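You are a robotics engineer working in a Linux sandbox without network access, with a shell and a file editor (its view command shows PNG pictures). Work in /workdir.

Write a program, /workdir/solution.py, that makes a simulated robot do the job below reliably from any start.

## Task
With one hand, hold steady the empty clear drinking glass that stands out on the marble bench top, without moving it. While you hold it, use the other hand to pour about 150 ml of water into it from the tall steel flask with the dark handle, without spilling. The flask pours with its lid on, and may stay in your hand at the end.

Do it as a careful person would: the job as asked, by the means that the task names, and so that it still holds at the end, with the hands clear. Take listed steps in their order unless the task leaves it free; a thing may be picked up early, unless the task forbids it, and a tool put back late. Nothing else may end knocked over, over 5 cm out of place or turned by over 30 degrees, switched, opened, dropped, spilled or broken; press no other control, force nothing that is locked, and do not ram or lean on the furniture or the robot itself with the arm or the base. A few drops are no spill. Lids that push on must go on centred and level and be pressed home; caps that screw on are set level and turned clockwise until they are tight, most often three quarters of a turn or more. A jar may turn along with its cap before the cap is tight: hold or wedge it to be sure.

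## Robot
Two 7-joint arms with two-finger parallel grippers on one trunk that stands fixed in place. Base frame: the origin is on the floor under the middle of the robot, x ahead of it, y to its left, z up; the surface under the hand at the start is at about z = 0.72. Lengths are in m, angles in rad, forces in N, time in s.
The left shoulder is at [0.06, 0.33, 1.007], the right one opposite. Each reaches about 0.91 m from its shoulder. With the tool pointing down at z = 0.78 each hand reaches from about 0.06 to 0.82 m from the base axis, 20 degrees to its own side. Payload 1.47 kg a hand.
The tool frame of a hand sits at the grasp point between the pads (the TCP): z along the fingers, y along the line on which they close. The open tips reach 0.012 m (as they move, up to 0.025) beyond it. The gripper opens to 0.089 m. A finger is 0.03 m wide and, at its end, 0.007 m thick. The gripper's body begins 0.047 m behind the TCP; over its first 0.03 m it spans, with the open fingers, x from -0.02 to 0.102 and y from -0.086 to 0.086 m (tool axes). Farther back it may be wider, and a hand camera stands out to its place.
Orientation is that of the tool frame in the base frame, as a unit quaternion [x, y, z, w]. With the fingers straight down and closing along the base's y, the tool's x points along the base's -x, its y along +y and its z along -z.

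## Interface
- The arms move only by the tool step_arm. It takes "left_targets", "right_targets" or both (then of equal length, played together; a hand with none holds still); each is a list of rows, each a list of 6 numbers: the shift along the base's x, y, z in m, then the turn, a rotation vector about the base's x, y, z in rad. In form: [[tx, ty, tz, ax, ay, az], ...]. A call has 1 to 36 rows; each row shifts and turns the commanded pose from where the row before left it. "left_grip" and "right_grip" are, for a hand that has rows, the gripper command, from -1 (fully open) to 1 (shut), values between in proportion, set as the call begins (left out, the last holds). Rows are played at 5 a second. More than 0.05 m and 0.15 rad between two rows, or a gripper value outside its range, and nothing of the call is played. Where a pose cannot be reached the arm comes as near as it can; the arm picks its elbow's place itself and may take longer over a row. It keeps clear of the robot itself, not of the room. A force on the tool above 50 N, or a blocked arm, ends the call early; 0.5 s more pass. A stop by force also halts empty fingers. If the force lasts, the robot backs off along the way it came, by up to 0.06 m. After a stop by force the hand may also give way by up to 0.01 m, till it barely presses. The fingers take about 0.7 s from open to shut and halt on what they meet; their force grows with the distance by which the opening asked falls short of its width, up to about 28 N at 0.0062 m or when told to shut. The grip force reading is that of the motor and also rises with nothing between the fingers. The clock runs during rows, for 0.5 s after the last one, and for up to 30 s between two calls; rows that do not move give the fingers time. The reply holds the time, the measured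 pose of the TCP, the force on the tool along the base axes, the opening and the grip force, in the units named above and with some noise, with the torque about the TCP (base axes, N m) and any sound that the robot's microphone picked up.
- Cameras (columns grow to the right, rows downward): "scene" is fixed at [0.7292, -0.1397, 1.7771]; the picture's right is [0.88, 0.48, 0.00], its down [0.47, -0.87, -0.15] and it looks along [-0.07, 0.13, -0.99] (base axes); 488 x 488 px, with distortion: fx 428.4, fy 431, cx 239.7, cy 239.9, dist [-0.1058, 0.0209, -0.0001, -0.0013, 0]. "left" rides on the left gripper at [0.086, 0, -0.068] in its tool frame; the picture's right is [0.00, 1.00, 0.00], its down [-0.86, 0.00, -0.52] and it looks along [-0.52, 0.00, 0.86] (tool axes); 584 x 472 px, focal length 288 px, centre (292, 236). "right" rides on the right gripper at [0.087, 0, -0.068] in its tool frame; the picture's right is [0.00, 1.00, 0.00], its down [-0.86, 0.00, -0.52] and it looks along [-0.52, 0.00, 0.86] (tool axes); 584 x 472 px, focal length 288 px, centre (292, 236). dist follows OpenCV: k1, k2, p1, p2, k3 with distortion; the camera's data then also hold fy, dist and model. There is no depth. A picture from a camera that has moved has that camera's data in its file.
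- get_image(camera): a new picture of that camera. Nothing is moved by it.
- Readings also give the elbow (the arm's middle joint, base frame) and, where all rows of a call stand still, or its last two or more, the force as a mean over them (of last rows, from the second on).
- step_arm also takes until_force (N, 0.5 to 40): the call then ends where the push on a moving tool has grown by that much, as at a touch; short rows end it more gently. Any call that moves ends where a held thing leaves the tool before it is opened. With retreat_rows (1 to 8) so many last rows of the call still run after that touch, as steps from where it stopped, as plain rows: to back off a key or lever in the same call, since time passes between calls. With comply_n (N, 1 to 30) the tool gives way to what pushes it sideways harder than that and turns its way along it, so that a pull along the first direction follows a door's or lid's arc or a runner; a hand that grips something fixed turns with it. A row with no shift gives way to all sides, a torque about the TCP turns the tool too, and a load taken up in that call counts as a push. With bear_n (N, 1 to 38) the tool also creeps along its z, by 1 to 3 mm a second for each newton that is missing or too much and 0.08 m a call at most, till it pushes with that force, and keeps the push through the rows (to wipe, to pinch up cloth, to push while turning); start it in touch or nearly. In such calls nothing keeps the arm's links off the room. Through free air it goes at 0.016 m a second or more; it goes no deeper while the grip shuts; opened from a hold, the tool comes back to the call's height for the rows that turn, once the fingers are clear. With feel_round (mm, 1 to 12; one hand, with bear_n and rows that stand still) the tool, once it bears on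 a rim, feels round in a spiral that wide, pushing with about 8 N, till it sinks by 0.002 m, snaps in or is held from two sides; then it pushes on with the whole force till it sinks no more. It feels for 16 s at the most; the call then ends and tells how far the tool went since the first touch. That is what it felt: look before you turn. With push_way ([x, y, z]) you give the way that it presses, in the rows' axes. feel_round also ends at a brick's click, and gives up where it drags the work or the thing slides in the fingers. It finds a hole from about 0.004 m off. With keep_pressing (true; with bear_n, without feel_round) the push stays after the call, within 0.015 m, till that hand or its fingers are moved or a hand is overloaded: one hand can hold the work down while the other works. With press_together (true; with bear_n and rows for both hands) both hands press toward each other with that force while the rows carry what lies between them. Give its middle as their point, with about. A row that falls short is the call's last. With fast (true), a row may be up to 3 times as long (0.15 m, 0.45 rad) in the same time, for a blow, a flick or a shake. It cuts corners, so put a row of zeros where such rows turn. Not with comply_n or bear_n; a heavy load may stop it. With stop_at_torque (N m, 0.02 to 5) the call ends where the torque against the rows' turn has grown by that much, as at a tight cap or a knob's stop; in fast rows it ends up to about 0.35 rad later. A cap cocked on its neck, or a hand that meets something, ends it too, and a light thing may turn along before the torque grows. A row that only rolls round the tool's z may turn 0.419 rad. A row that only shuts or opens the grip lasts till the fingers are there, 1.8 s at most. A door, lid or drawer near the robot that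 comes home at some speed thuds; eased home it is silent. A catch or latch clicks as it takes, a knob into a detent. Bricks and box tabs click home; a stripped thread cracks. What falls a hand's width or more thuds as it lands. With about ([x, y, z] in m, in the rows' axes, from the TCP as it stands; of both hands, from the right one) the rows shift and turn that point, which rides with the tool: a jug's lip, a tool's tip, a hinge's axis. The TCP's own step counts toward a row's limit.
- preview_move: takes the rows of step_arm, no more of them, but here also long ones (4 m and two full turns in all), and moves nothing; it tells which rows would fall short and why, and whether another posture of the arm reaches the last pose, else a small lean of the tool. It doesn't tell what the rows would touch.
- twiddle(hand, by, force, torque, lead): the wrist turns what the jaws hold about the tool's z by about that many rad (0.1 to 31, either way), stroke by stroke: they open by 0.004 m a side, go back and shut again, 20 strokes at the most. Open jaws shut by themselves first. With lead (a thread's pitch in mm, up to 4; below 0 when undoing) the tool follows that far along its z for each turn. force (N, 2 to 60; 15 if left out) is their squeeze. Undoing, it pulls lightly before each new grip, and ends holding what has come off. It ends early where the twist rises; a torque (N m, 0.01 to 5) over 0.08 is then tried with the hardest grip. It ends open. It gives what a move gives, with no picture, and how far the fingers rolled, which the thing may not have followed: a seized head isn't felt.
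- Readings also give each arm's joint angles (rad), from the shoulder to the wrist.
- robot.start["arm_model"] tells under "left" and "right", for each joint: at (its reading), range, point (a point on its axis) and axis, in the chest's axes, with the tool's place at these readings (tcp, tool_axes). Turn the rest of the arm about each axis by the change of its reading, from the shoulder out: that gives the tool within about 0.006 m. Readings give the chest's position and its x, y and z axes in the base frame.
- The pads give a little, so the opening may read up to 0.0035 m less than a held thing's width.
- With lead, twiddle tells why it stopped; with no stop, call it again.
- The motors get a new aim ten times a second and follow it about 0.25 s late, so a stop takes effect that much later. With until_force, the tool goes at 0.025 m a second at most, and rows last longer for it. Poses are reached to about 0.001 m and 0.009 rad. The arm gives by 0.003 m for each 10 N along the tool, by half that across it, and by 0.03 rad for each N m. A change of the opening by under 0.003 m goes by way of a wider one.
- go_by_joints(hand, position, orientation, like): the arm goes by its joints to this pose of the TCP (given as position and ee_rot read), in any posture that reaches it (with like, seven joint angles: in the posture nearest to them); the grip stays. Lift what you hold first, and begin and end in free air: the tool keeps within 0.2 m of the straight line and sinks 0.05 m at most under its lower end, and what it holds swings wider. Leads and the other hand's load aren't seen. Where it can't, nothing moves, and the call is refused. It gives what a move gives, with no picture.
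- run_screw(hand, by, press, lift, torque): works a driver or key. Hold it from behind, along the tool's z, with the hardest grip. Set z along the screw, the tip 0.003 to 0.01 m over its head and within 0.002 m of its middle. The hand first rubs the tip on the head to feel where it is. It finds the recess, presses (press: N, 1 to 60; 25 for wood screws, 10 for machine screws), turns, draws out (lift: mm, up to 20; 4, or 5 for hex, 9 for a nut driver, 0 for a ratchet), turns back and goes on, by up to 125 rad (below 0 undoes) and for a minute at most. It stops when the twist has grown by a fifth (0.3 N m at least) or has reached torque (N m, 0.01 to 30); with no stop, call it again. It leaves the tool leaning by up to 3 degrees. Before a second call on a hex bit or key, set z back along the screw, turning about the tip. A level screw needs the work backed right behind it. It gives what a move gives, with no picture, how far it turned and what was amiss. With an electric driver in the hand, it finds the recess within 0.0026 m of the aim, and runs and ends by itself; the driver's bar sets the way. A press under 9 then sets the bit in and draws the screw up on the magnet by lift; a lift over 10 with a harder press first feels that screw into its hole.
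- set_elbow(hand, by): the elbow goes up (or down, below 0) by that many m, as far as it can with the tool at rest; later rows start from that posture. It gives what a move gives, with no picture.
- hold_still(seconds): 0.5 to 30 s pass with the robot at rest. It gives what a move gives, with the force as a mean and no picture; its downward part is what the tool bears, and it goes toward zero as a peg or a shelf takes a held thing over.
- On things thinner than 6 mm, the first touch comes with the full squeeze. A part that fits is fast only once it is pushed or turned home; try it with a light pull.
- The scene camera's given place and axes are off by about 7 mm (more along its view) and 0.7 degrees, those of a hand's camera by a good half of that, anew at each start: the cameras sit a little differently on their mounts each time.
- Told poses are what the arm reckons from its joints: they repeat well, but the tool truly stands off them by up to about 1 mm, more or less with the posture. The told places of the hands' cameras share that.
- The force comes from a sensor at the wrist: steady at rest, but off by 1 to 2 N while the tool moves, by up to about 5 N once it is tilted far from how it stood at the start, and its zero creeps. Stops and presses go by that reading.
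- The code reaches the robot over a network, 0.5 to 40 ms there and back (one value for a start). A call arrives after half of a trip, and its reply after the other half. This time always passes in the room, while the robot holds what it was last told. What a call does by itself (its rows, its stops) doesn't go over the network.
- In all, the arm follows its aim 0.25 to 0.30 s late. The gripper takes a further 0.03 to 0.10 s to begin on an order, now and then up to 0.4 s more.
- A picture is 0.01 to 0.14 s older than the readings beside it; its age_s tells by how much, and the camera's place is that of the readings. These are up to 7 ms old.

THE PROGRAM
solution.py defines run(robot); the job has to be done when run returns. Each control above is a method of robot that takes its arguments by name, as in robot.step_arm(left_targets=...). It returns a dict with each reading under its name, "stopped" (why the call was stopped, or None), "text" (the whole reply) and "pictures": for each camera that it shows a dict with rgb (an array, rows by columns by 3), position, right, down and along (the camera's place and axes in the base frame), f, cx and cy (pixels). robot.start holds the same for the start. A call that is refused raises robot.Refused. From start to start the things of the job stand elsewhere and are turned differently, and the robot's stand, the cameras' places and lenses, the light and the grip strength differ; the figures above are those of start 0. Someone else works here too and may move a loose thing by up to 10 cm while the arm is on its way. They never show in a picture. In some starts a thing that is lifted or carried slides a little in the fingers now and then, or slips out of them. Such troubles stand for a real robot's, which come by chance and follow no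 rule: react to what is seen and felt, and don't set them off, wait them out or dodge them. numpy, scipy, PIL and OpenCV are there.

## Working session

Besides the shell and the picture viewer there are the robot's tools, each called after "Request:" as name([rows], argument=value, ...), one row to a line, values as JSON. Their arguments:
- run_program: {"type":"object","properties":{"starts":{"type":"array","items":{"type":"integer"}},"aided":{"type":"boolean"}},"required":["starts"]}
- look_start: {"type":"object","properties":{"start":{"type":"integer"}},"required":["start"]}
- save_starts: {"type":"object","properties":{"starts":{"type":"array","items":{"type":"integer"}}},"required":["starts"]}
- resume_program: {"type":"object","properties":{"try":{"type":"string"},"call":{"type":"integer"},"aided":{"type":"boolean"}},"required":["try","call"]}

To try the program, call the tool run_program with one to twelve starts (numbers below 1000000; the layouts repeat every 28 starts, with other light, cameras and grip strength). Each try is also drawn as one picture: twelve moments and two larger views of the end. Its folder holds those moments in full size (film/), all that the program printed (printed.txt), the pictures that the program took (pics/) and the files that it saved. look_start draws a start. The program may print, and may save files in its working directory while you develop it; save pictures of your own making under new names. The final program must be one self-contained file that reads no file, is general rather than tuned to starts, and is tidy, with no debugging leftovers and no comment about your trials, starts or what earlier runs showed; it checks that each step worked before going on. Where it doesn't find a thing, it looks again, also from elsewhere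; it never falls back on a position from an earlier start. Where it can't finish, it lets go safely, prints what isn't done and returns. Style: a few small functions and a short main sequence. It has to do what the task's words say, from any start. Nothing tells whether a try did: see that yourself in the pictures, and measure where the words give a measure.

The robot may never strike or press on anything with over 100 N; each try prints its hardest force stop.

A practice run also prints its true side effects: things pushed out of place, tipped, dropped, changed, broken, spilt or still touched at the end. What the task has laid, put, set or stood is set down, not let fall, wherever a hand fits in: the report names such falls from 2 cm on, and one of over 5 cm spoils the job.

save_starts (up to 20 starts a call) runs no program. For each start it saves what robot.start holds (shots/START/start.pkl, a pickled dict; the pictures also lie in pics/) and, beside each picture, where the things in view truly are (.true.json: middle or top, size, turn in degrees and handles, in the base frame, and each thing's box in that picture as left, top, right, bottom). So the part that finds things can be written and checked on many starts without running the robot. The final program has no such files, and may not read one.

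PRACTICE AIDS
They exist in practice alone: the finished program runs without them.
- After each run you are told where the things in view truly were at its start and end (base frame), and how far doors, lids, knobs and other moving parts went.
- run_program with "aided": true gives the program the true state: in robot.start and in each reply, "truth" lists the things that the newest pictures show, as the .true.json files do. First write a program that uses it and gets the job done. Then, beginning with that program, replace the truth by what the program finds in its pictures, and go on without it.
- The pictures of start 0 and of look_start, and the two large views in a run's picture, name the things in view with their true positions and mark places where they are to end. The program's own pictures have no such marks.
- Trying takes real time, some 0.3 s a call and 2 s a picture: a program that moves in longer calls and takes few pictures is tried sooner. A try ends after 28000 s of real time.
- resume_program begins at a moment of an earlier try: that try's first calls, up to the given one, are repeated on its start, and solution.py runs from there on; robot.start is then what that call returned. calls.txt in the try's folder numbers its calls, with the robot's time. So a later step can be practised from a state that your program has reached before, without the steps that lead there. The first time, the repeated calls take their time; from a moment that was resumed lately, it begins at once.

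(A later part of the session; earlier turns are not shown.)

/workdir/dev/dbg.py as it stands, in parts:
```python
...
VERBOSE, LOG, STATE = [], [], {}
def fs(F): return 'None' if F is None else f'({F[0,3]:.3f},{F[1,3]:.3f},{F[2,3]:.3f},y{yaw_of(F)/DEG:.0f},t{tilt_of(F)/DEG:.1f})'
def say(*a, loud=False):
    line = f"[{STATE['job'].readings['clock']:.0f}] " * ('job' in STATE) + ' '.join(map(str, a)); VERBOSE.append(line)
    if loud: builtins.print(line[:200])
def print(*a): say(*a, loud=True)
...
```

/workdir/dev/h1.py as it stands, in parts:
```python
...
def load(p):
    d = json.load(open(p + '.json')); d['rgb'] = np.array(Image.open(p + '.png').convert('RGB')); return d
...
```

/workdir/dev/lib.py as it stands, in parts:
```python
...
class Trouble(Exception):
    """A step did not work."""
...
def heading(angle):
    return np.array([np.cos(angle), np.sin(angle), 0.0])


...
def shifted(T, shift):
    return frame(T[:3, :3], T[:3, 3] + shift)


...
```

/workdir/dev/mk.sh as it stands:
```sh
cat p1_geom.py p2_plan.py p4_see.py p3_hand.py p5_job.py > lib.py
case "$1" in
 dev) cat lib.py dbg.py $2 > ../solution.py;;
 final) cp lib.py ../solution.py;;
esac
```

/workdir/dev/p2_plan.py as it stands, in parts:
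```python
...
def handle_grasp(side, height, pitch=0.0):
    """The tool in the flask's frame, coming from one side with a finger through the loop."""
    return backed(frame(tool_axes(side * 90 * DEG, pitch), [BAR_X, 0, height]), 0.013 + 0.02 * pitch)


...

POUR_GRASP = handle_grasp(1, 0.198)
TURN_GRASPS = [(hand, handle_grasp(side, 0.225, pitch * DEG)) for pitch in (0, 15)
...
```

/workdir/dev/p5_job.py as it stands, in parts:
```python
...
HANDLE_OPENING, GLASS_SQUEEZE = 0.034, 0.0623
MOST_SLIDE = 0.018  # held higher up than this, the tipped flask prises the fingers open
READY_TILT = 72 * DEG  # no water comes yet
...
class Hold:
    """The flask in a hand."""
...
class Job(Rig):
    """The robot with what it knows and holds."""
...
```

```bash
cd /workdir; for s in 68 69 70 71 72 73 74 75 76 77 78 79; do echo "== $s: $(grep -E 'open_to left 0.0623' runs/021_start$s/verbose.txt | awk '{print $5,$6,$7,$8,$9}' | tr '\n' ' ')"; grep -E 'slide|open_to (left|right) 0 |tilt |Trouble' runs/021_start$s/verbose.txt | awk '/slide/{if(!p)printf "%s/%s/%s ", $3, substr($4,2), substr($6,4)} /open_to/{p=0;printf "\n  G%s%d ", substr($3,1,1), $6} /Trouble/{p=0;printf "TROUBLE "} /tilt/{p=1; if($5>0) printf "%.1f:%d ", $3,$5}'; echo; done; grep -B8 -A3 Trouble runs/021_start69/verbose.txt | cut -c1-150;  grep -B8 -A3 Trouble runs/021_start79/verbose.txt | cut -c1-150
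```

```text
== 68: 0.068 21.7 [ 0.8 -0.6 

  Gl28 -0.2/0.98/1 -0.4/1.13/1 
  Gr28 0.5/1.13/1 -0.5/0.96/1 -0.0/0.96/1 -0.1/0.99/1 0.5/0.98/1 82.5:20 82.5:22 83.5:44 83.5:59 83.5:54 84.5:85 84.5:106 84.5:100 85.3:128 85.3:142 72.0:138 
== 69: 0.0677 16.2 [-0.3 0.3 0.9] 0.0677 15.2 [ 0.1 -1.1 

  Gr19 4.3/1.06/1 11.1/0.96/1 11.6/1.00/1 11.5/1.08/1 11.0/0.97/1 TROUBLE 15.5/0.97/1 15.6/1.10/1 
  Gr20 1.7/1.03/104 6.2/0.98/1 6.5/0.95/1 7.3/0.98/1 6.2/0.93/1 84.0:35 84.0:33 85.0:54 85.0:71 85.0:73 86.0:99 86.0:124 86.0:121 86.5:153 72.0:158 
== 70: 0.0677 14.3 [-0.7 -0.9 0.4] 

  Gl28 -1.3/0.98/1 3.6/1.17/1 
  Gr27 2.2/1.14/1 4.6/1.01/1 4.6/1.01/1 8.2/1.05/1 14.9/1.08/1 84.0:35 84.0:66 84.0:64 85.0:105 85.0:109 85.7:139 85.7:158 72.0:153 
== 71: 0.0677 12.9 [-1.2 -0.6 0.6] 

  Gr21 1.9/1.10/1 2.0/0.90/1 2.3/0.93/1 2.2/0.94/1 2.4/0.91/1 82.5:25 82.5:24 83.5:47 83.5:61 83.5:58 84.5:85 84.5:93 84.5:89 85.5:119 85.5:149 72.0:146 
== 72: 0.068 13.1 [-2.1 -1.6 0.7] 

  Gl22 -1.4/1.10/099 -1.6/1.22/099 
  Gr21 1.6/1.11/099 1.9/1.02/099 1.9/0.98/099 2.2/1.05/099 2.0/0.95/099 82.5:22 82.5:18 83.5:39 83.5:61 83.5:58 84.5:97 84.5:102 84.5:99 85.4:125 85.4:132 85.4:128 85.7:156 72.0:159 
== 73: 0.0675 16.2 [-1.2 -0.4 0.1] 

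  Gr27 0.2/0.93/099 7.1/0.86/099 8.0/0.84/099 8.2/0.88/099 8.5/0.80/099 82.5:20 82.5:20 83.5:42 83.5:43 84.5:63 84.5:88 84.5:89 85.5:113 85.5:145 72.0:142 
== 74: 0.068 16.1 [1. 0.6 0.6] 

  Gr27 3.5/1.06/1 2.9/1.11/1 2.5/1.10/1 2.6/1.09/1 2.8/1.08/1 82.5:18 82.5:18 83.5:50 83.5:64 83.5:61 84.5:85 84.5:101 84.5:108 84.5:102 85.3:128 85.3:134 85.3:130 85.6:152 72.0:153 
== 75: 0.0676 14.0 [0. 0.2 1. 

  Gr27 0.4/1.20/1 -0.3/1.27/1 
  Gr28 1.8/1.09/1 2.6/0.97/1 2.4/0.98/1 7.2/1.01/1 7.4/0.92/1 84.0:28 84.0:64 84.0:70 84.0:65 85.0:95 85.0:115 85.0:110 85.7:134 85.7:146 72.0:142 
== 76: 0.0679 15.4 [-0.4 -0.1 0.1] 

  Gr25 -2.4/1.12/099 -1.9/1.21/099 
  Gr25 0.2/1.27/099 1.8/1.05/099 1.8/1.09/099 2.3/1.13/099 2.5/1.16/099 81.0:7 81.0:9 82.0:9 83.0:18 83.0:17 84.0:50 84.0:60 84.0:60 85.0:92 85.0:120 85.0:116 85.6:134 85.6:130 85.9:150 72.0:152 
== 77: 0.068 16.3 [0.4 0.6 2.2] 

  Gr28 3.7/1.05/101 3.4/0.94/101 3.7/0.97/101 4.4/0.97/101 4.2/0.88/101 84.0:30 84.0:69 84.0:64 85.0:101 85.0:120 85.0:116 85.6:142 72.0:149 
== 78: 0.0677 21.8 [-1.2 -0.4 -1.9] 

  Gr28 -1.0/1.09/101 -1.0/1.15/101 
  Gr27 2.5/1.22/101 3.2/1.08/101 2.6/1.07/101 3.2/1.15/101 3.1/1.15/101 82.5:9 82.5:10 83.5:28 83.5:58 83.5:59 84.5:88 84.5:106 84.5:100 85.3:132 85.3:136 85.6:150 72.0:148 
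== 79: 0.0677 16.6 [0.4 0.1 1.1] 

  Gr28 0.4/1.20/101 2.7/1.21/101 
  Gr27 -0.0/1.14/101 14.4/1.07/101 18.1/1.12/101 TROUBLE 18.0/1.13/101 21.5/1.08/101 
  Gr28 1.4/1.22/101 7.4/1.11/101 7.5/1.11/101 7.2/1.10/101 8.7/1.06/101 12.2/1.07/101 84.0:26 84.0:69 84.0:75 84.0:71 85.0:108 85.0:130 85.0:127 85.4:135 85.4:131 85.7:149 72.0:153 
[125]    move right True miss [ 1. -1.  0.] [-0.2  0.2  0.2] q [-1.85 -1.06  1.91  2.09  0.27 -0.78 -0.64] stop 5:0.87 agil 0.108
[127] grams 1176
[127] tilt 82.50 seen 0 weighed 20
[127] slide 11.6 m0.90 w 0.0116
[129]    move right True miss [ 1. -2.  1.] [-0.3  0.2 -0. ] q [-1.95 -1.03  2.    2.1   0.28 -0.88 -0.51] stop 5:0.78 agil 0.111
[131] grams 1178
[131] tilt 72.00 seen 0 weighed 18
[136]    move right True miss [ 1. -1. -0.] [-0.  0.  0.] q [-2.44 -0.81  2.17  2.13 -0.08 -1.15 -0.02] stop 5:0.51 agil 0.125
[136] Trouble: the flask has slipped in the fingers.
[138] open_to left 0.089 0.0887 0.0 [-0.2 -0.3  0.5]
[142]    move left True miss [ 0.  0. -1.] [0.1 0.4 0. ] q [ 0.06  0.    0.48  1.97 -1.36  0.26 -1.68] stop 3:1.19 agil 0.051
[142] slide 15.5 m0.97 w 0.01
[121] spot glass True (0.589,0.093,0.724,y-0,t0.0)
[132]    move right True miss [-0.  1.  1.] [-0.1  0.1  0.2] q [ 2.48  0.31 -2.15  2.57 -2.73  0.79  2.42] stop 4:0.32 agil 0.087
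[132] slide 14.4 m1.07 w 0.0101
[135] open_to left 0.089 0.0889 0.0 [0.3 0.2 0.3]
[139] travel left True off 0.11
[139]   holds up False Fetch right 0.13 way 90 was Fetch right 0.71 way 90
[143]    move right True miss [0. 0. 1.] [ 0.2  0.2 -0.1] q [ 2.63  0.7  -2.06  2.67 -1.96  0.62  2.08] stop 0:0.42 agil 0.086
[143] slide 18.1 m1.12 w 0.0101
[143] Trouble: the flask has slipped in the fingers.
[143] slide 18.0 m1.13 w 0.0101
[151]    move right True miss [0. 1. 1.] [0.2 0.  0.3] q [ 1.85  0.64 -1.58  2.38 -0.92  1.34  1.72] stop 3:0.78 agil 0.089
[153] grams 869
```

```bash
cd /workdir/dev && export OMP_NUM_THREADS=1 OPENBLAS_NUM_THREADS=1 && python - <<'EOF'
def sub(fn, a, b):
    s = open(fn).read(); assert s.count(a) == 1, (fn, a, s.count(a)); open(fn, 'w').write(s.replace(a, b))
sub('p2_plan.py', "POUR_GRASP = handle_grasp(1, 0.198)", "POUR_GRASP = handle_grasp(1, 0.19)")
sub('p5_job.py', "MOST_SLIDE = 0.018", "MOST_SLIDE = 0.025")
EOF
cat > fake.py <<'EOF'

# ---- fakes
import os
_chance = np.random.default_rng(int.from_bytes(os.urandom(4), 'little'))
def _off(): return _chance.uniform(0.05, 0.1) * heading(_chance.uniform(0, 6.28))
_survey = Job.survey
def survey(self, thing, camera="scene", within=np.inf):
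    if camera == 'scene' and STATE.get('blind ' + thing.name):
        say('FAKE blind scene', thing.name, loud=True); return False
    r = _survey(self, thing, camera, within)
    say('survey', camera, thing.name, r, fs(thing.pose), loud=camera != 'scene')
    if thing is self.flask and r and 'f' not in STATE:
        STATE['f'] = _off(); thing.pose = shifted(thing.pose, STATE['f']); STATE['blind flask'] = True; say('FAKE flask', STATE['f'], loud=True)
    if thing is self.glass and within < 1 and 'g' not in STATE:
        STATE['g'] = _off(); thing.pose = shifted(thing.pose, STATE['g']); STATE['blind glass'] = _chance.random() < 0.5; say('FAKE glass', STATE['g'], loud=True)
    return r
Job.survey = survey
_check = Hold.check
def check(self):
    if STATE['job'].poured > 50 and 'p' not in STATE:
        STATE['p'] = 1; STATE['blind glass'] = False; raise Trouble(f"FAKE slip at {STATE['job'].poured:.0f}")
    _check(self)
Hold.check = check
EOF
sh mk.sh dev fake.py; python -c "import sys; sys.path.insert(0,'..'); import solution"; (python t4.py 0 > o0.txt & python t4.py 1 > o1.txt; wait); cat o0.txt o1.txt | cut -c1-200
```

```text
0 (0.75,-0.15,-107) [0.85 0.08] fetch 0.73 90 56/2/z1.12 60/3/z1.10 1.0s
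2 (0.77,-0.17,-148) [0.79 0.13] fetch 0.70 105 79/3/z1.03 29/2/z1.10 1.0s
4 (0.68,-0.29,-177) [0.51 0.08] fetch 0.14 90 | turn 0.74 right -3 (0.66,-0.36,-180) 83/3/z1.09 fetch 0.73 90 90/1/z1.13 50/2/z1.10 2.7s
6 (0.63,-0.18,114) [0.64 0.08] fetch None | turn 0.64 right 51 (0.50,-0.28,165) 58/2/z1.13 fetch 0.64 75 82/2/z1.12 31/2/z1.10 4.4s
8 (0.68,-0.31,128) [ 0.74 -0.07] fetch None | turn 0.69 right 37 (0.58,-0.36,165) 33/1/z1.12 fetch 0.69 75 85/2/z1.13 51/3/z1.10 3.4s
10 (0.56,-0.33,44) [0.54 0.08] fetch None | turn 0.70 left -59 (0.50,-0.20,-15) 60/3/z1.08 fetch 0.86 120 26/1/z1.13 49/2/z1.10 3.4s
12 (0.82,-0.17,55) [0.72 0.08] fetch None | turn 0.20 left -70 (0.50,-0.20,-15) 56/3/z1.10 fetch 0.81 120 56/4/z1.03 30/2/z1.10 10.6s
14 (0.61,-0.24,55) [0.61 0.03] fetch None | turn 0.73 left -70 (0.42,-0.28,-15) 58/3/z1.08 fetch 0.75 120 21/1/z1.13 60/3/z1.00 4.4s
16 (0.69,-0.24,41) [0.69 0.04] fetch None | turn 0.75 left -56 (0.50,-0.20,-15) 48/2/z1.10 fetch 0.75 105 67/4/z1.05 36/2/z1.10 3.6s
18 (0.62,-0.29,-176) [0.57 0.08] fetch 0.71 90 90/2/z1.13 33/2/z1.10 1.0s
20 (0.82,-0.13,116) [0.62 0.13] fetch None | turn 0.72 right 49 (0.58,-0.36,165) 49/2/z1.13 fetch 0.75 90 83/3/z1.06 40/2/z1.10 4.5s
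22 (0.67,-0.29,154) [0.69 0.06] fetch None | turn 0.59 right 11 (0.58,-0.36,165) 30/2/z1.10 fetch 0.59 75 83/2/z1.13 51/3/z1.10 3.6s
24 (0.64,-0.32,-74) [0.67 0.03] fetch 0.75 120 39/1/z1.12 28/2/z1.10 0.8s
26 (0.64,-0.26,-64) [0.78 0.08] fetch 0.81 105 56/4/z1.04 49/3/z1.10 1.1s
1 (0.62,-0.19,31) [0.74 0.04] fetch None | turn 0.78 left -46 (0.50,-0.20,-15) 42/1/z1.10 fetch 0.66 120 27/1/z1.13 34/2/z1.10 2.9s
3 (0.68,-0.25,-64) [0.69 0.01] fetch 0.80 105 53/3/z1.05 57/3/z1.00 1.2s
5 (0.55,-0.13,-6) [0.55 0.08] fetch 0.18 120 | turn 0.69 right -9 (0.58,-0.12,-15) 35/1/z1.13 fetch 0.69 120 33/1/z1.13 49/2/z1.10 2.8s
7 (0.67,-0.23,-72) [0.74 0.07] fetch 0.90 120 57/4/z1.05 32/2/z1.10 1.2s
9 (0.78,-0.27,55) [0.61 0.03] fetch None | turn 0.68 right -70 (0.42,-0.36,-15) 83/3/z1.10 fetch 0.68 120 22/1/z1.13 81/4/z1.01 4.8s
11 (0.62,-0.16,156) [0.72 0.08] fetch None | turn 0.65 right 9 (0.58,-0.36,165) 29/2/z1.11 fetch 0.71 90 77/3/z1.08 30/2/z1.10 5.5s
13 (0.62,-0.27,-133) [ 0.74 -0.04] fetch 0.82 90 64/3/z1.13 33/2/z1.10 0.7s
15 (0.60,-0.15,-53) [0.78 0.08] fetch 0.80 105 58/4/z1.06 49/3/z1.10 1.1s
17 (0.72,-0.22,-71) [0.8  0.08] fetch 0.68 105 59/2/z1.13 35/2/z1.10 1.0s
19 (0.61,-0.25,-87) [0.77 0.03] fetch 0.19 90 | turn 0.59 right -3 (0.66,-0.36,-90) 69/2/z1.12 fetch 0.70 90 62/2/z1.13 51/3/z1.10 3.4s
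21 (0.66,-0.33,-74) [ 0.74 -0.12] fetch 0.45 75 61/2/z1.13 103/3/z1.08 1.2s
23 (0.76,-0.13,171) [0.6  0.08] fetch None | turn 0.72 right 9 (0.50,-0.20,-180) 37/1/z1.11 fetch 0.72 75 88/2/z1.11 80/1/z1.10 5.5s
25 (0.64,-0.21,137) [0.69 0.06] fetch None | turn 0.60 right 43 (0.66,-0.28,-180) 32/1/z1.12 fetch 0.59 90 77/2/z1.13 29/2/z1.10 7.5s
27 (0.73,-0.24,114) [0.78 0.03] fetch None | turn 0.78 right 51 (0.58,-0.36,165) 42/2/z1.12 fetch 0.78 75 83/2/z1.12 51/3/z1.10 3.0s
```

Request:
run_program(starts=[80,81,82,83,84,85])

```text
start 80: the program ran to its end; ended at 12 s after 4 calls; force stops 0; side effects: none; picture: runs/022_start80/film.png
truly, at the start (base frame, m): drinking glass middle [0.67, 0.031, 0.79], turned -90.0 degrees; steel flask middle [0.644, -0.332, 0.866], turned -74.0 degrees; flask lid middle [0.64, -0.317, 1.012], turned -74.0 degrees
truly, at the end (base frame, m): drinking glass middle [0.67, 0.031, 0.79], turned -90.0 degrees; steel flask middle [0.644, -0.332, 0.866], turned -74.0 degrees; flask lid middle [0.64, -0.317, 1.012], turned -74.0 degrees; right dressing table drawer middle [0.682, 0.74, 0.946], slid to 0.0 (shut 0.0, open 0.28)
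truly, parts that move: right dressing table drawer slides from 0 (shut) to 280 (open) mm: 0 at the start, 0 to 0 on the way, 0 at the end
[6] FAKE flask [ 0.074 -0.037  0.   ]
[6] Trouble: the flask's handle is out of reach.
[6] Trouble: the flask's handle is out of reach.
[6] Trouble: the flask's handle is out of reach.
[6] Trouble: the flask's handle is out of reach.
[6] Trouble: the flask's handle is out of reach.
[6] Trouble: the flask's handle is out of reach.
[6] Trouble: the flask's handle is out of reach.
[6] Trouble: the flask's handle is out of reach.
[6] Trouble: the flask's handle is out of reach.
[6] Trouble: the flask's handle is out of reach.
[6] Trouble: the flask's handle is out of reach.
[6] Trouble: the flask's handle is out of reach.
[6] Not done: only about 0 of the 150 ml are poured.

start 81: the program ran to its end; ended at 307 s after 148 calls; force stops 0; side effects: none; picture: runs/022_start81/film.png
truly, at the start (base frame, m): drinking glass middle [0.686, 0.057, 0.79], turned -90.0 degrees; steel flask middle [0.624, -0.198, 0.866], turned 137.0 degrees; flask lid middle [0.635, -0.208, 1.012], turned 137.0 degrees
truly, at the end (base frame, m): drinking glass middle [0.686, 0.058, 0.79], turned -90.0 degrees; steel flask middle [0.641, -0.442, 0.866], turned 178.0 degrees; flask lid middle [0.656, -0.443, 1.012], turned 178.0 degrees
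truly, parts that move: right dressing table drawer slides from 0 (shut) to 280 (open) mm: 0 at the start, 0 to 0 on the way, 0 at the end; red key of the remote control slides from 0 (shut) to 1 (open) mm: -0 at the start, -0 to -0 on the way, -0 at the end
[6] FAKE flask [ 0.054 -0.024  0.   ]
[118] spot glass False (0.687,0.062,0.724,y-0,t0.0)
[118] FAKE glass [-0.077 -0.033  0.   ]
[151] confirm glass 1 False (0.610,0.029,0.724,y-0,t0.0) m0.19
[154] backed out glass True
[161] FAKE blind scene glass
[165] survey left glass True (0.688,0.054,0.724,y-0,t0.0)
[256] Trouble: FAKE slip at 75.
[276] slide 28.4 m0.92 w 0.01
[306] Trouble: the flask's handle is out of reach.
[306] Trouble: the flask's handle is out of reach.
[306] Trouble: the flask's handle is out of reach.
[306] Trouble: the flask's handle is out of reach.
[306] Trouble: the flask's handle is out of reach.
[306] Trouble: the flask's handle is out of reach.
[306] Trouble: the flask's handle is out of reach.
[306] Trouble: the flask's handle is out of reach.
[306] Trouble: the flask's handle is out of reach.
[306] Trouble: the flask's handle is out of reach.
[306] Trouble: the flask's handle is out of reach.
[306] Not done: only about 84 of the 150 ml are poured.
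worst miss 4; plans: Shiftr0.74 Fetchr0.64 Fetchr0.44

start 82: the program ran to its end; ended at 551 s after 292 calls; force stops 0; side effects: none; picture: runs/022_start82/film.png
truly, at the start (base frame, m): drinking glass middle [0.776, 0.081, 0.79], turned -90.0 degrees; steel flask middle [0.65, -0.279, 0.866], turned -64.0 degrees; flask lid middle [0.643, -0.265, 1.012], turned -64.0 degrees
truly, at the end (base frame, m): drinking glass middle [0.776, 0.081, 0.79], turned -90.0 degrees; steel flask middle [0.744, -0.288, 0.866], turned -107.0 degrees; flask lid middle [0.748, -0.273, 1.012], turned -107.0 degrees; white tray middle [0.787, 0.088, 0.729], turned -90.0 degrees
[5] FAKE flask [0.04  0.031 0.   ]
[83] FAKE glass [0.049 0.075 0.   ]
[83] Trouble: the glass could not be held.
[223] spot glass False (0.841,0.149,0.724,y-0,t0.0)
[244] confirm glass 1 False (0.841,0.149,0.724,y-0,t0.0) m0.59
[247] backed out glass True
[252] spot glass False (0.841,0.149,0.724,y-0,t0.0)
[259] survey left glass True (0.775,0.081,0.724,y-0,t0.0)
[349] Trouble: FAKE slip at 78.
[551] Done: the glass holds about 148 ml.
worst miss 4; plans: Fetchr0.67 Fetchr0.66 Fetchr0.35 Fetchr0.34 Shiftr0.85 Fetchr0.48 Fetchr0.35 Fetchr0.71

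start 83: the program ran to its end; ended at 16 s after 4 calls; force stops 0; side effects: none; picture: runs/022_start83/film.png
truly, at the start (base frame, m): drinking glass middle [0.776, 0.031, 0.79], turned -90.0 degrees; steel flask middle [0.721, -0.23, 0.866], turned 114.0 degrees; right dressing table drawer middle [0.632, 0.74, 0.946], slid to 0.0 (shut 0.0, open 0.28); face cloth middle [0.65, 0.92, 1.039], its own corners [[0.494, 1.061, 1.038], [0.509, 0.764, 1.038], [0.803, 0.778, 1.038], [0.792, 1.074, 1.038]], 100% lying open; flask lid middle [0.727, -0.244, 1.012], turned 114.0 degrees
truly, at the end (base frame, m): drinking glass middle [0.776, 0.031, 0.79], turned -90.0 degrees; steel flask middle [0.721, -0.23, 0.866], turned 114.0 degrees; right dressing table drawer middle [0.632, 0.74, 0.946], slid to 0.0 (shut 0.0, open 0.28)
truly, parts that move: right dressing table drawer slides from 0 (shut) to 280 (open) mm: 0 at the start, 0 to 0 on the way, 0 at the end
[10] FAKE flask [ 0.054 -0.079  0.   ]
[10] Trouble: the flask's handle is out of reach.
[10] Trouble: the flask's handle is out of reach.
[10] Trouble: the flask's handle is out of reach.
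[10] Trouble: the flask's handle is out of reach.
[10] Trouble: the flask's handle is out of reach.
[10] Trouble: the flask's handle is out of reach.
[10] Trouble: the flask's handle is out of reach.
[10] Trouble: the flask's handle is out of reach.
[10] Trouble: the flask's handle is out of reach.
[10] Trouble: the flask's handle is out of reach.
[10] Trouble: the flask's handle is out of reach.
[10] Trouble: the flask's handle is out of reach.
[10] Not done: only about 0 of the 150 ml are poured.

start 84: the program ran to its end; ended at 217 s after 65 calls; force stops 0; side effects: none; picture: runs/022_start84/film.png
truly, at the start (base frame, m): drinking glass middle [0.855, 0.081, 0.79], turned -90.0 degrees; steel flask middle [0.749, -0.169, 0.866], turned -107.0 degrees; flask lid middle [0.754, -0.154, 1.012], turned -107.0 degrees
truly, at the end (base frame, m): drinking glass middle [0.855, 0.081, 0.79], turned -90.0 degrees; steel flask middle [0.578, -0.293, 0.866], turned -104.0 degrees; flask lid middle [0.582, -0.278, 1.012], turned -104.0 degrees
[6] FAKE flask [-0.077  0.04   0.   ]
[22] confirm flask 0 False (0.671,-0.115,0.720,y-108,t0.0) m0.29
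[31] FAKE blind scene flask
[35] survey left flask True (0.756,-0.154,0.720,y-106,t0.0)
[93] FAKE glass [0.086 0.039 0.   ]
[93] Trouble: the glass could not be held.
[217] Trouble: the flask's handle is out of reach.
[217] Trouble: the flask's handle is out of reach.
[217] Trouble: the flask's handle is out of reach.
[217] Trouble: the flask's handle is out of reach.
[217] Trouble: the flask's handle is out of reach.
[217] Trouble: the flask's handle is out of reach.
[217] Trouble: the flask's handle is out of reach.
[217] Trouble: the flask's handle is out of reach.
[217] Trouble: the flask's handle is out of reach.
[217] Trouble: the flask's handle is out of reach.
[217] Trouble: the flask's handle is out of reach.
[217] Not done: only about 0 of the 150 ml are poured.

start 85: the program ran to its end; ended at 515 s after 279 calls; force stops 0; side effects: none; picture: runs/022_start85/film.png
truly, at the start (base frame, m): drinking glass middle [0.736, 0.045, 0.79], turned -90.0 degrees; steel flask middle [0.63, -0.183, 0.866], turned 31.0 degrees; flask lid middle [0.617, -0.191, 1.012], turned 31.0 degrees
truly, at the end (base frame, m): drinking glass middle [0.736, 0.045, 0.79], turned -90.0 degrees; steel flask middle [0.515, -0.182, 0.866], turned -22.0 degrees; flask lid middle [0.501, -0.177, 1.012], turned -22.0 degrees; white tray middle [0.747, 0.052, 0.729], turned -90.0 degrees
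[7] FAKE flask [0.08  0.022 0.   ]
[21] confirm flask 0 False (0.692,-0.172,0.720,y31,t0.0) m0.17
[27] FAKE blind scene flask
[31] survey left flask True (0.620,-0.195,0.720,y30,t0.0)
[133] FAKE glass [0.031 0.07  0.   ]
[166] confirm glass 1 False (0.762,0.112,0.724,y-0,t0.0) m0.41
[169] backed out glass True
[173] FAKE blind scene glass
[176] survey left glass True (0.740,0.043,0.724,y-0,t0.0)
[270] Trouble: FAKE slip at 83.
[366] confirm glass 1 False (0.731,0.042,0.724,y-0,t0.0) m0.65
[369] backed out glass True
[484] slide 21.1 m0.96 w 0.0099
[503] slide 33.4 m1.03 w 0.0099
[515] Done: the glass holds about 158 ml.
worst miss 5; plans: Shiftl0.93 Shiftl0.85 Fetchr0.79 Fetchr0.77
```

```bash
cd /workdir && python - <<'EOF'
import json, glob
names=set()
rows={}
for s in range(28):
    rows[s]={}
    for f in glob.glob(f'shots/{s}/pics/*.true.json'):
        d=json.load(open(f))
        items = d if isinstance(d,list) else d.get('things', d)
        for t in items:
            rows[s][t['name']]=t
            names.add(t['name'])
print(names)
for s in rows:
    print(s, '; '.join(f"{n[:14]} {t.get('middle') or t.get('top')} {t.get('turn', t.get('turn_deg',''))}" for n,t in sorted(rows[s].items()) if 'flask' not in n))
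EOF
```

```text
{'flask lid', 'steel flask', 'white tray', 'right dressing table drawer', 'drinking glass'}
0 drinking glass None 
1 drinking glass None 
2 drinking glass None 
3 drinking glass None 
4 drinking glass None 
5 drinking glass None ; white tray None 
6 drinking glass None 
7 drinking glass None 
8 drinking glass None 
9 drinking glass None 
10 drinking glass None 
11 drinking glass None 
12 drinking glass None 
13 drinking glass None 
14 drinking glass None 
15 drinking glass None 
16 drinking glass None 
17 drinking glass None ; right dressing None 
18 drinking glass None 
19 drinking glass None 
20 drinking glass None 
21 drinking glass None 
22 drinking glass None 
23 drinking glass None 
24 drinking glass None 
25 drinking glass None 
26 drinking glass None 
27 drinking glass None 
```

View /workdir/runs/022_start81/film.png

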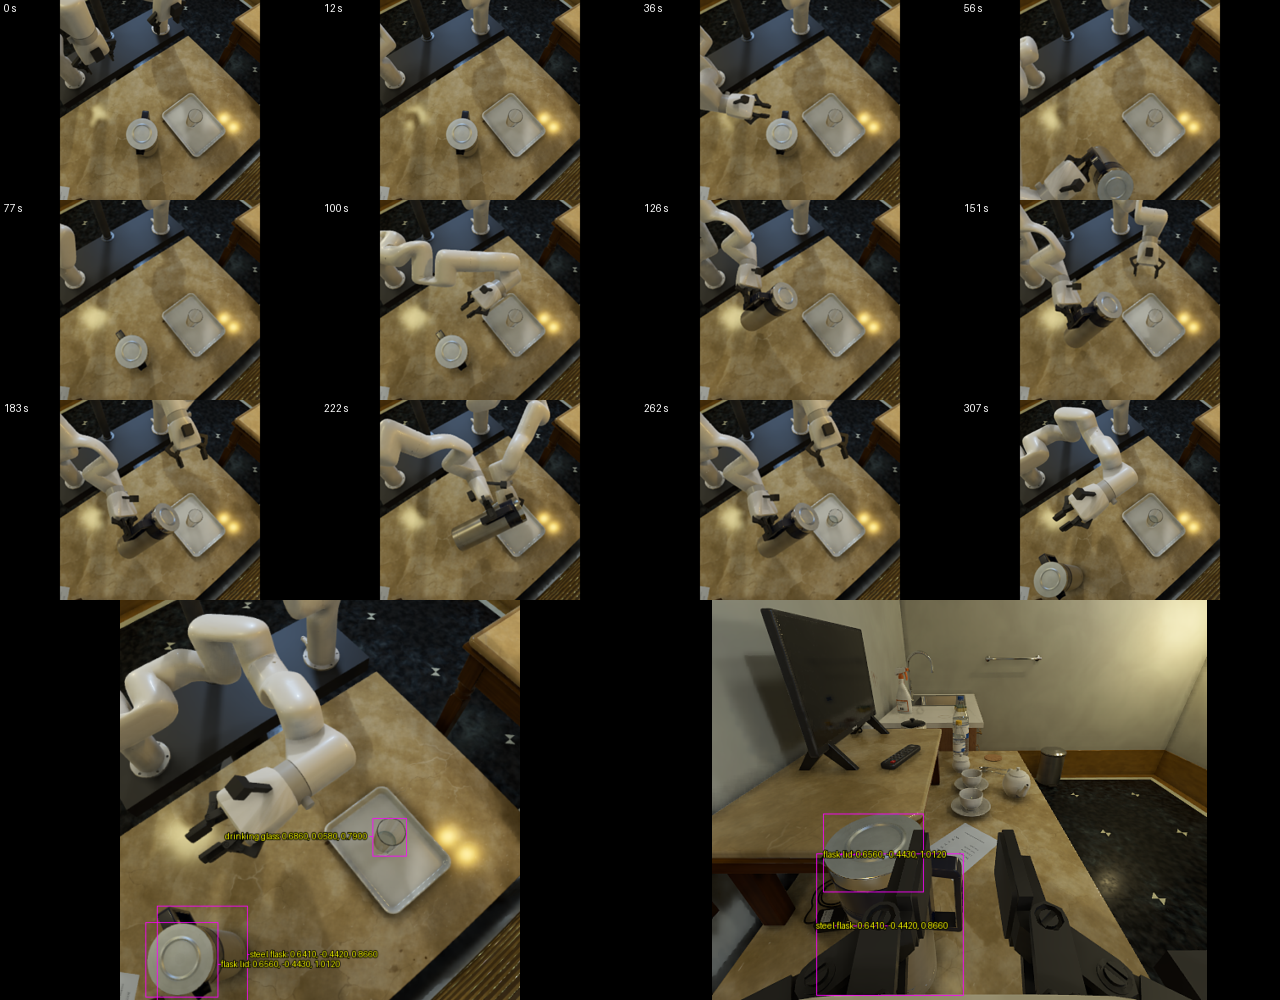

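```bash
cd /workdir && for s in 82 85; do echo == $s; grep -vE '   move|grams|slide|open_to|step_arm' runs/022_start$s/verbose.txt | cut -c1-210 | grep -vE 'seen 0 '; done
```

```text
== 82
[0] corr [array([-3.929,  2.581, -3.527]), array([2.33 , 1.041, 1.363])]
[4] travel left True off 0.01
[5] travel right True off 0.00
[5] spot flask True (0.655,-0.276,0.720,y-65,t0.0)
[5] survey scene flask True (0.655,-0.276,0.720,y-65,t0.0)
[5] FAKE flask [0.04  0.031 0.   ]
[5] spot glass True (0.792,0.073,0.724,y-0,t0.0)
[5] survey scene glass True (0.792,0.073,0.724,y-0,t0.0)
[5] plan Fetch right 0.67 way 105 1s
[22] elbow right off 2.10 -> 2.10 goal [-0.71  0.21  0.14  2.2  -1.15 -1.19  0.64] was [ 1.38 -1.23 -1.39  2.03 -2.8  -0.14  1.61] elbows [[0.06, -0.608, 1.114], [0.06, -0.608, 1.114], [0.151, -0.398, 1.282]] t
[22] travel right True off 2.10
[22] confirm flask 0 True (0.642,-0.267,0.720,y-52,t0.0) m1.00
[22]   on None
[22]   holds up False None was Fetch right 0.67 way 105
[22] plan Fetch right 0.66 way 105 1s
[38] elbow right off 1.76 -> 1.76 goal [-1.92  1.42  1.83  2.34 -0.04  0.24 -1.23] was [-0.78 -0.07  0.14  2.21  1.72  1.36 -2.16] elbows [[0.088, -0.348, 1.303], [0.088, -0.348, 1.303], [0.008, -0.617, 1.066]]
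[38] travel right True off 1.76
[38] confirm flask 0 True (0.642,-0.267,0.720,y-64,t0.0) m1.26
[38]   on None
[38]   holds up False None was Fetch right 0.66 way 105
[38] plan Fetch right 0.35 way 105 0s
[49] elbow right off 1.37 -> 1.37 goal [-2.06  1.32  1.79  2.58 -0.54 -0.12 -0.71] was [-2.05  1.3   2.06  2.54  0.83 -0.11 -1.84] elbows [[-0.027, -0.595, 1.11], [-0.027, -0.595, 1.11], [-0.026, -0.603, 1.09]]
[49] travel right True off 1.37
[49] confirm flask 0 True (0.642,-0.267,0.720,y-64,t0.0) m1.26
[49]   on Fetch right 0.05 way 105
[49]   holds up False Fetch right 0.05 way 105 was Fetch right 0.35 way 105
[49] plan Fetch right 0.34 way 105 1s
[53] travel right True off 0.07
[53] confirm flask 0 True (0.642,-0.266,0.720,y-64,t0.0) m1.26
[53]   on Fetch right 0.29 way 105
[53]   holds up True Fetch right 0.29 way 105 was Fetch right 0.34 way 105
[64] confirm flask 1 True (0.641,-0.267,0.720,y-65,t0.0) m1.44
[70] confirm flask 2 True (0.642,-0.265,0.720,y-65,t0.0) m1.22
[75] confirm flask 3 True (0.644,-0.264,0.720,y-66,t0.0) m0.96
[83] spot glass True (0.792,0.073,0.724,y-0,t0.0)
[83] survey scene glass True (0.792,0.073,0.724,y-0,t0.0)
[83] FAKE glass [0.049 0.075 0.   ]
[83] Trouble: the glass could not be held.
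[110] stood Shift right 0.41 (0.644,-0.264,0.720,y-66,t0.0) sweep 0
[110] plan Shift right 0.85 (0.740,-0.200,0.720,y-90,t0.0) sweep -24 19s
[129] travel right True off 0.04
[129] confirm flask 0 True (0.645,-0.261,0.720,y-66,t0.0) m1.46
[129]   on Shift right 1.00 (0.740,-0.200,0.720,y-90,t0.0) sweep -24
[129]   holds up True Shift right 1.00 (0.740,-0.200,0.720,y-90,t0.0) sweep -24 was Shift right 0.85 (0.740,-0.200,0.720,y-90,t0.0) sweep -24
[136] confirm flask 1 True (0.645,-0.261,0.720,y-66,t0.0) m1.72
[143] confirm flask 2 True (0.644,-0.260,0.720,y-67,t0.0) m1.40
[148] confirm flask 3 True (0.645,-0.261,0.720,y-66,t0.0) m1.12
[180] stood Shift right 1.00 (0.740,-0.200,0.720,y-90,t0.0) sweep -24
[180] plan Fetch right 0.48 way 90 0s
[185] elbow right off 2.49 -> 2.49 goal [-1.83  0.2   2.05  2.62  0.27 -1.01 -0.33] was [-1.19 -1.    1.13  2.46  2.76  0.6  -1.93] elbows [[0.016, -0.095, 1.185], [0.016, -0.095, 1.185], [0.096, -0.376, 1.299]
[185] travel right True off 2.49
[185] confirm flask 0 True (0.743,-0.197,0.720,y-90,t0.0) m1.03
[185]   on None
[185]   holds up False None was Fetch right 0.48 way 90
[185] plan Fetch right 0.35 way 90 1s
[192] travel right True off 0.01
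[192] confirm flask 0 True (0.743,-0.198,0.720,y-90,t0.0) m1.02
[192]   on Fetch right 0.35 way 90
[192]   holds up True Fetch right 0.35 way 90 was Fetch right 0.35 way 90
[203] confirm flask 1 True (0.742,-0.197,0.720,y-90,t0.0) m1.28
[209] confirm flask 2 True (0.743,-0.196,0.720,y-91,t0.0) m1.12
[214] confirm flask 3 True (0.746,-0.197,0.720,y-92,t0.0) m0.94
[223] spot glass False (0.841,0.149,0.724,y-0,t0.0)
[223] survey scene glass False (0.841,0.149,0.724,y-0,t0.0)
[235] travel left True off 0.03
[235]   holds up True Fetch right 0.75 way 90 was Fetch right 0.75 way 90
[244] confirm glass 1 False (0.841,0.149,0.724,y-0,t0.0) m0.59
[247] backed out glass True
[252] travel left True off 0.01
[252] spot glass False (0.841,0.149,0.724,y-0,t0.0)
[252] survey scene glass False (0.841,0.149,0.724,y-0,t0.0)
[259] elbow left off 1.98 -> 1.98 goal [-0.33 -1.17  0.43  2.38  0.83  0.9  -0.46] was [ 1.35 -0.57 -0.2   1.91  2.25 -1.08 -2.22] elbows [[0.044, 0.445, 1.281], [0.044, 0.445, 1.281], [-0.171, 0.227, 1.164]] t
[259] travel left True off 1.98
[259] spot glass True (0.775,0.081,0.724,y-0,t0.0)
[259] survey left glass True (0.775,0.081,0.724,y-0,t0.0)
[274] travel left True off 0.05
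[274]   holds up True Fetch right 0.43 way 105 was Fetch right 0.70 way 105
[283] confirm glass 1 True (0.773,0.082,0.724,y-0,t0.0) m1.09
[289] confirm glass 2 True (0.775,0.082,0.724,y-0,t0.0) m0.95
[293] confirm glass 3 True (0.775,0.081,0.724,y-0,t0.0) m0.93
[295] confirm glass 3 True (0.775,0.081,0.724,y-0,t0.0) m1.11
[295] free way 105 planned 105
[327] tilt 82.50 seen 10 weighed -7
[330] tilt 82.50 seen 12 weighed 0
[333] tilt 83.50 seen 37 weighed 14
[335] tilt 83.50 seen 47 weighed 29
[338] tilt 83.50 seen 29 weighed 35
[341] tilt 84.50 seen 78 weighed 43
[344] tilt 72.00 seen 87 weighed 80
[349] Trouble: FAKE slip at 78.
[378] stood Shift right 0.63 (0.740,-0.280,0.720,y-105,t0.0) sweep -30
[378] plan Fetch right 0.71 way 105 0s
[386] travel left True off 0.01
[389] elbow right off 0.13 -> 0.13 goal [-2.03  0.13  2.35  2.6   0.67 -1.11 -0.45] was [-1.9   0.15  2.24  2.6   0.68 -1.12 -0.47] elbows [[0.095, -0.353, 1.302], [0.095, -0.353, 1.302], [0.093, -0.347, 1.302]
[389] travel right True off 0.13
[389] confirm flask 0 True (0.742,-0.278,0.720,y-105,t0.0) m1.08
[389]   on Fetch right 0.80 way 105
[389]   holds up True Fetch right 0.80 way 105 was Fetch right 0.71 way 105
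[399] confirm flask 1 True (0.742,-0.277,0.720,y-105,t0.0) m1.21
[405] confirm flask 2 True (0.743,-0.277,0.720,y-106,t0.0) m1.20
[409] confirm flask 3 True (0.744,-0.278,0.720,y-107,t0.0) m1.05
[418] spot glass True (0.792,0.074,0.724,y-0,t0.0)
[418] survey scene glass True (0.792,0.074,0.724,y-0,t0.0)
[430] travel left True off 0.05
[430]   holds up True Fetch right 0.88 way 105 was Fetch right 0.85 way 105
[439] confirm glass 1 True (0.783,0.080,0.724,y-0,t0.0) m0.83
[445] confirm glass 2 True (0.776,0.081,0.724,y-0,t0.0) m0.74
[449] confirm glass 3 True (0.776,0.081,0.724,y-0,t0.0) m0.62
[451] confirm glass 3 True (0.776,0.082,0.724,y-0,t0.0) m0.78
[451] free way 105 planned 105
[466] tilt 73.00 seen 87 weighed 0
[469] tilt 74.00 seen 87 weighed 6
[472] tilt 75.00 seen 87 weighed 2
[476] tilt 76.00 seen 87 weighed -3
[479] tilt 77.00 seen 87 weighed -7
[482] tilt 78.00 seen 87 weighed 6
[485] tilt 79.00 seen 87 weighed -4
[489] tilt 80.00 seen 87 weighed -9
[492] tilt 81.00 seen 87 weighed -5
[495] tilt 82.00 seen 87 weighed -10
[498] tilt 83.00 seen 89 weighed -14
[502] tilt 84.00 seen 93 weighed 3
[506] tilt 84.95 seen 108 weighed 9
[509] tilt 84.95 seen 104 weighed 14
[512] tilt 85.72 seen 136 weighed 40
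[514] tilt 85.72 seen 152 weighed 70
[518] tilt 72.00 seen 148 weighed 72
[551] stood Shift right 0.83 (0.744,-0.278,0.720,y-107,t0.0) sweep -32
[551] Done: the glass holds about 148 ml.
== 85
[0] corr [array([-0.395,  1.146, -5.787]), array([ 0.612,  0.89 , -1.372])]
[4] travel left True off 0.01
[7] travel right True off 0.01
[7] spot flask True (0.612,-0.194,0.720,y31,t0.0)
[7] survey scene flask True (0.612,-0.194,0.720,y31,t0.0)
[7] FAKE flask [0.08  0.022 0.   ]
[7] spot glass True (0.731,0.042,0.724,y-0,t0.0)
[7] survey scene glass True (0.731,0.042,0.724,y-0,t0.0)
[7] plan Shift left 0.93 (0.500,-0.200,0.720,y-15,t0.0) sweep -46 1s
[21] travel left True off 0.04
[21] confirm flask 0 False (0.692,-0.172,0.720,y31,t0.0) m0.17
[27] travel left True off 0.01
[27] FAKE blind scene flask
[31] elbow left off 1.98 -> 1.98 goal [-0.34 -1.18  0.43  2.38  0.84  0.91 -0.46] was [ 1.35 -0.58 -0.2   1.91  2.24 -1.08 -2.22] elbows [[0.045, 0.446, 1.281], [0.045, 0.446, 1.281], [-0.17, 0.226, 1.164]] too
[31] travel left True off 1.98
[31] spot flask True (0.620,-0.195,0.720,y30,t0.0)
[31] survey left flask True (0.620,-0.195,0.720,y30,t0.0)
[31] plan Shift left 0.85 (0.500,-0.200,0.720,y-15,t0.0) sweep -45 2s
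[42] travel left True off 0.06
[42] confirm flask 0 True (0.617,-0.194,0.720,y30,t0.0) m1.17
[42]   on Shift left 1.00 (0.500,-0.200,0.720,y-15,t0.0) sweep -45
[42]   holds up True Shift left 1.00 (0.500,-0.200,0.720,y-15,t0.0) sweep -45 was Shift left 0.85 (0.500,-0.200,0.720,y-15,t0.0) sweep -45
[50] confirm flask 1 True (0.617,-0.194,0.720,y31,t0.0) m1.41
[57] confirm flask 2 True (0.617,-0.194,0.720,y31,t0.0) m1.31
[62] confirm flask 3 True (0.618,-0.194,0.720,y31,t0.0) m0.99
[94] stood Shift left 1.00 (0.500,-0.200,0.720,y-15,t0.0) sweep -45
[94] plan Fetch right 0.79 way 120 0s
[99] travel left True off 0.01
[103] elbow right off 0.33 -> 0.01 goal [ 1.42 -1.22 -1.43  1.95  0.37  1.06 -1.57] was [ 1.41 -0.91 -1.58  1.91  0.71  1.22 -1.8 ] elbows [[0.074, -0.567, 1.187], [0.071, -0.607, 1.116], [0.071, -0.608, 1.113]
[103] travel right True off 0.01
[103] confirm flask 0 True (0.496,-0.199,0.720,y-15,t0.0) m1.17
[103]   on Fetch right 0.79 way 120
[103]   holds up True Fetch right 0.79 way 120 was Fetch right 0.79 way 120
[114] confirm flask 1 True (0.496,-0.197,0.720,y-16,t0.0) m1.34
[121] confirm flask 2 True (0.496,-0.196,0.720,y-16,t0.0) m1.30
[126] confirm flask 3 True (0.497,-0.194,0.720,y-18,t0.0) m1.09
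[133] spot glass True (0.731,0.042,0.724,y-0,t0.0)
[133] survey scene glass True (0.731,0.042,0.724,y-0,t0.0)
[133] FAKE glass [0.031 0.07  0.   ]
[152] travel left True off 0.02
[152]   holds up False Fetch right 0.04 way 120 was Fetch right 0.16 way 120
[157] travel left True off 0.01
[157]   holds up True Fetch right 0.03 way 120 was Fetch right 0.04 way 120
[166] confirm glass 1 False (0.762,0.112,0.724,y-0,t0.0) m0.41
[169] backed out glass True
[173] travel left True off 0.01
[173] FAKE blind scene glass
[176] elbow left off 1.99 -> 1.99 goal [ 0.14 -1.03  0.26  2.43  0.28  0.67 -0.06] was [ 1.75 -0.65 -0.36  1.94  2.01 -1.26 -2.05] elbows [[0.102, 0.462, 1.27], [0.102, 0.462, 1.27], [-0.164, 0.348, 1.202]] too
[176] travel left True off 1.99
[176] spot glass True (0.740,0.043,0.724,y-0,t0.0)
[176] survey left glass True (0.740,0.043,0.724,y-0,t0.0)
[192] travel left True off 0.04
[192]   holds up True Fetch right 0.70 way 120 was Fetch right 0.71 way 120
[201] confirm glass 1 True (0.732,0.044,0.724,y-0,t0.0) m1.08
[206] confirm glass 2 True (0.734,0.044,0.724,y-0,t0.0) m0.88
[211] confirm glass 3 True (0.736,0.044,0.724,y-0,t0.0) m0.74
[213] confirm glass 3 True (0.736,0.044,0.724,y-0,t0.0) m0.88
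[213] free way 120 planned 120
[250] tilt 82.50 seen 19 weighed 47
[253] tilt 82.50 seen 18 weighed 49
[256] tilt 83.50 seen 45 weighed 69
[258] tilt 83.50 seen 38 weighed 91
[262] tilt 84.50 seen 83 weighed 111
[265] tilt 72.00 seen 92 weighed 134
[270] Trouble: FAKE slip at 83.
[304] stood Shift right 1.00 (0.497,-0.194,0.720,y-18,t0.0) sweep 42
[304] plan Fetch right 0.77 way 120 0s
[308] travel left True off 0.01
[310] elbow right off 0.44 -> 0.01 goal [ 1.36 -1.32 -1.36  2.06  0.27  0.94 -1.49] was [ 1.31 -0.94 -1.49  2.03  0.71  1.12 -1.8 ] elbows [[0.05, -0.569, 1.184], [0.053, -0.617, 1.086], [0.052, -0.616, 1.089]]
[310] travel right True off 0.01
[310] confirm flask 0 True (0.493,-0.186,0.720,y-18,t0.0) m1.06
[310]   on Fetch right 0.77 way 120
[310]   holds up True Fetch right 0.77 way 120 was Fetch right 0.77 way 120
[321] confirm flask 1 True (0.493,-0.186,0.720,y-19,t0.0) m1.33
[326] confirm flask 2 True (0.493,-0.185,0.720,y-19,t0.0) m1.36
[331] confirm flask 3 True (0.494,-0.183,0.720,y-20,t0.0) m1.14
[339] spot glass True (0.731,0.042,0.724,y-0,t0.0)
[339] survey scene glass True (0.731,0.042,0.724,y-0,t0.0)
[356] travel left True off 0.02
[356]   holds up True Fetch right 0.71 way 120 was Fetch right 0.80 way 120
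[366] confirm glass 1 False (0.731,0.042,0.724,y-0,t0.0) m0.65
[369] backed out glass True
[374] travel left True off 0.01
[374] spot glass True (0.731,0.042,0.724,y-0,t0.0)
[374] survey scene glass True (0.731,0.042,0.724,y-0,t0.0)
[383] travel left True off 0.05
[383]   holds up True Fetch right 0.71 way 120 was Fetch right 0.71 way 120
[392] confirm glass 1 True (0.743,0.042,0.724,y-0,t0.0) m0.75
[398] confirm glass 2 True (0.734,0.044,0.724,y-0,t0.0) m0.79
[402] confirm glass 3 True (0.736,0.044,0.724,y-0,t0.0) m0.66
[404] confirm glass 3 True (0.736,0.045,0.724,y-0,t0.0) m0.81
[404] free way 120 planned 120
[418] tilt 72.97 seen 92 weighed 0
[422] tilt 73.93 seen 92 weighed -11
[425] tilt 74.90 seen 92 weighed 9
[429] tilt 75.87 seen 92 weighed -18
[432] tilt 76.84 seen 92 weighed -23
[436] tilt 77.80 seen 92 weighed -10
[439] tilt 78.77 seen 92 weighed 19
[442] tilt 79.74 seen 92 weighed -10
[446] tilt 80.71 seen 92 weighed -7
[449] tilt 81.67 seen 92 weighed 8
[452] tilt 82.64 seen 92 weighed -11
[456] tilt 83.61 seen 92 weighed -7
[459] tilt 84.58 seen 106 weighed 17
[461] tilt 84.58 seen 105 weighed 25
[464] tilt 85.32 seen 130 weighed 1
[467] tilt 85.32 seen 132 weighed 21
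[470] tilt 85.62 seen 156 weighed 76
[474] tilt 72.00 seen 158 weighed 66
[515] stood Shift right 0.98 (0.494,-0.183,0.720,y-20,t0.0) sweep 40
[515] Done: the glass holds about 158 ml.
```

```bash
cd /workdir && for k in 1 2 3; do echo "glass stop $k: $(cat runs/018*/verbose.txt runs/02[01]*/verbose.txt | grep "confirm glass $k" | awk '{print substr($7,2)}' | sort -n | tr '\n' ' ')"; done; for k in 0 1 2 3; do echo "flask stop $k: $(cat runs/018*/verbose.txt runs/02[01]*/verbose.txt | grep "confirm flask $k" | awk '{print substr($7,2)}' | sort -n | head -14 | tr '\n' ' ')"; done
```

```text
glass stop 1: 0.86 0.86 0.87 0.87 0.89 0.93 0.93 0.94 0.96 0.97 0.99 1.02 1.05 1.06 1.06 1.06 1.07 1.07 1.09 1.11 1.11 1.14 1.15 1.17 1.21 
glass stop 2: 0.72 0.74 0.75 0.82 0.82 0.83 0.84 0.84 0.84 0.85 0.86 0.87 0.88 0.88 0.89 0.89 0.89 0.90 0.91 0.92 0.94 0.94 0.94 0.96 1.01 
glass stop 3: 0.69 0.70 0.70 0.73 0.73 0.74 0.74 0.74 0.74 0.75 0.76 0.76 0.77 0.77 0.78 0.79 0.81 0.82 0.82 0.83 0.84 0.85 0.87 0.88 0.89 0.91 0.93 0.93 0.93 0.94 0.94 0.95 0.96 0.97 0.97 0.98 0.98 0.98 0.99 0.99 1.00 1.00 1.00 1.01 1.01 1.03 1.03 1.03 1.03 1.06 
flask stop 0: 0.19 0.89 0.90 0.91 0.91 0.92 0.92 0.94 0.95 0.95 0.96 0.96 0.97 0.98 
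flask stop 1: 1.07 1.13 1.15 1.18 1.19 1.21 1.23 1.24 1.26 1.27 1.29 1.31 1.31 1.31 
flask stop 2: 1.09 1.14 1.14 1.14 1.15 1.15 1.16 1.16 1.16 1.18 1.18 1.18 1.19 1.20 
flask stop 3: 0.80 0.82 0.82 0.84 0.88 0.91 0.92 0.93 0.94 0.95 0.95 0.96 0.96 0.96 
```

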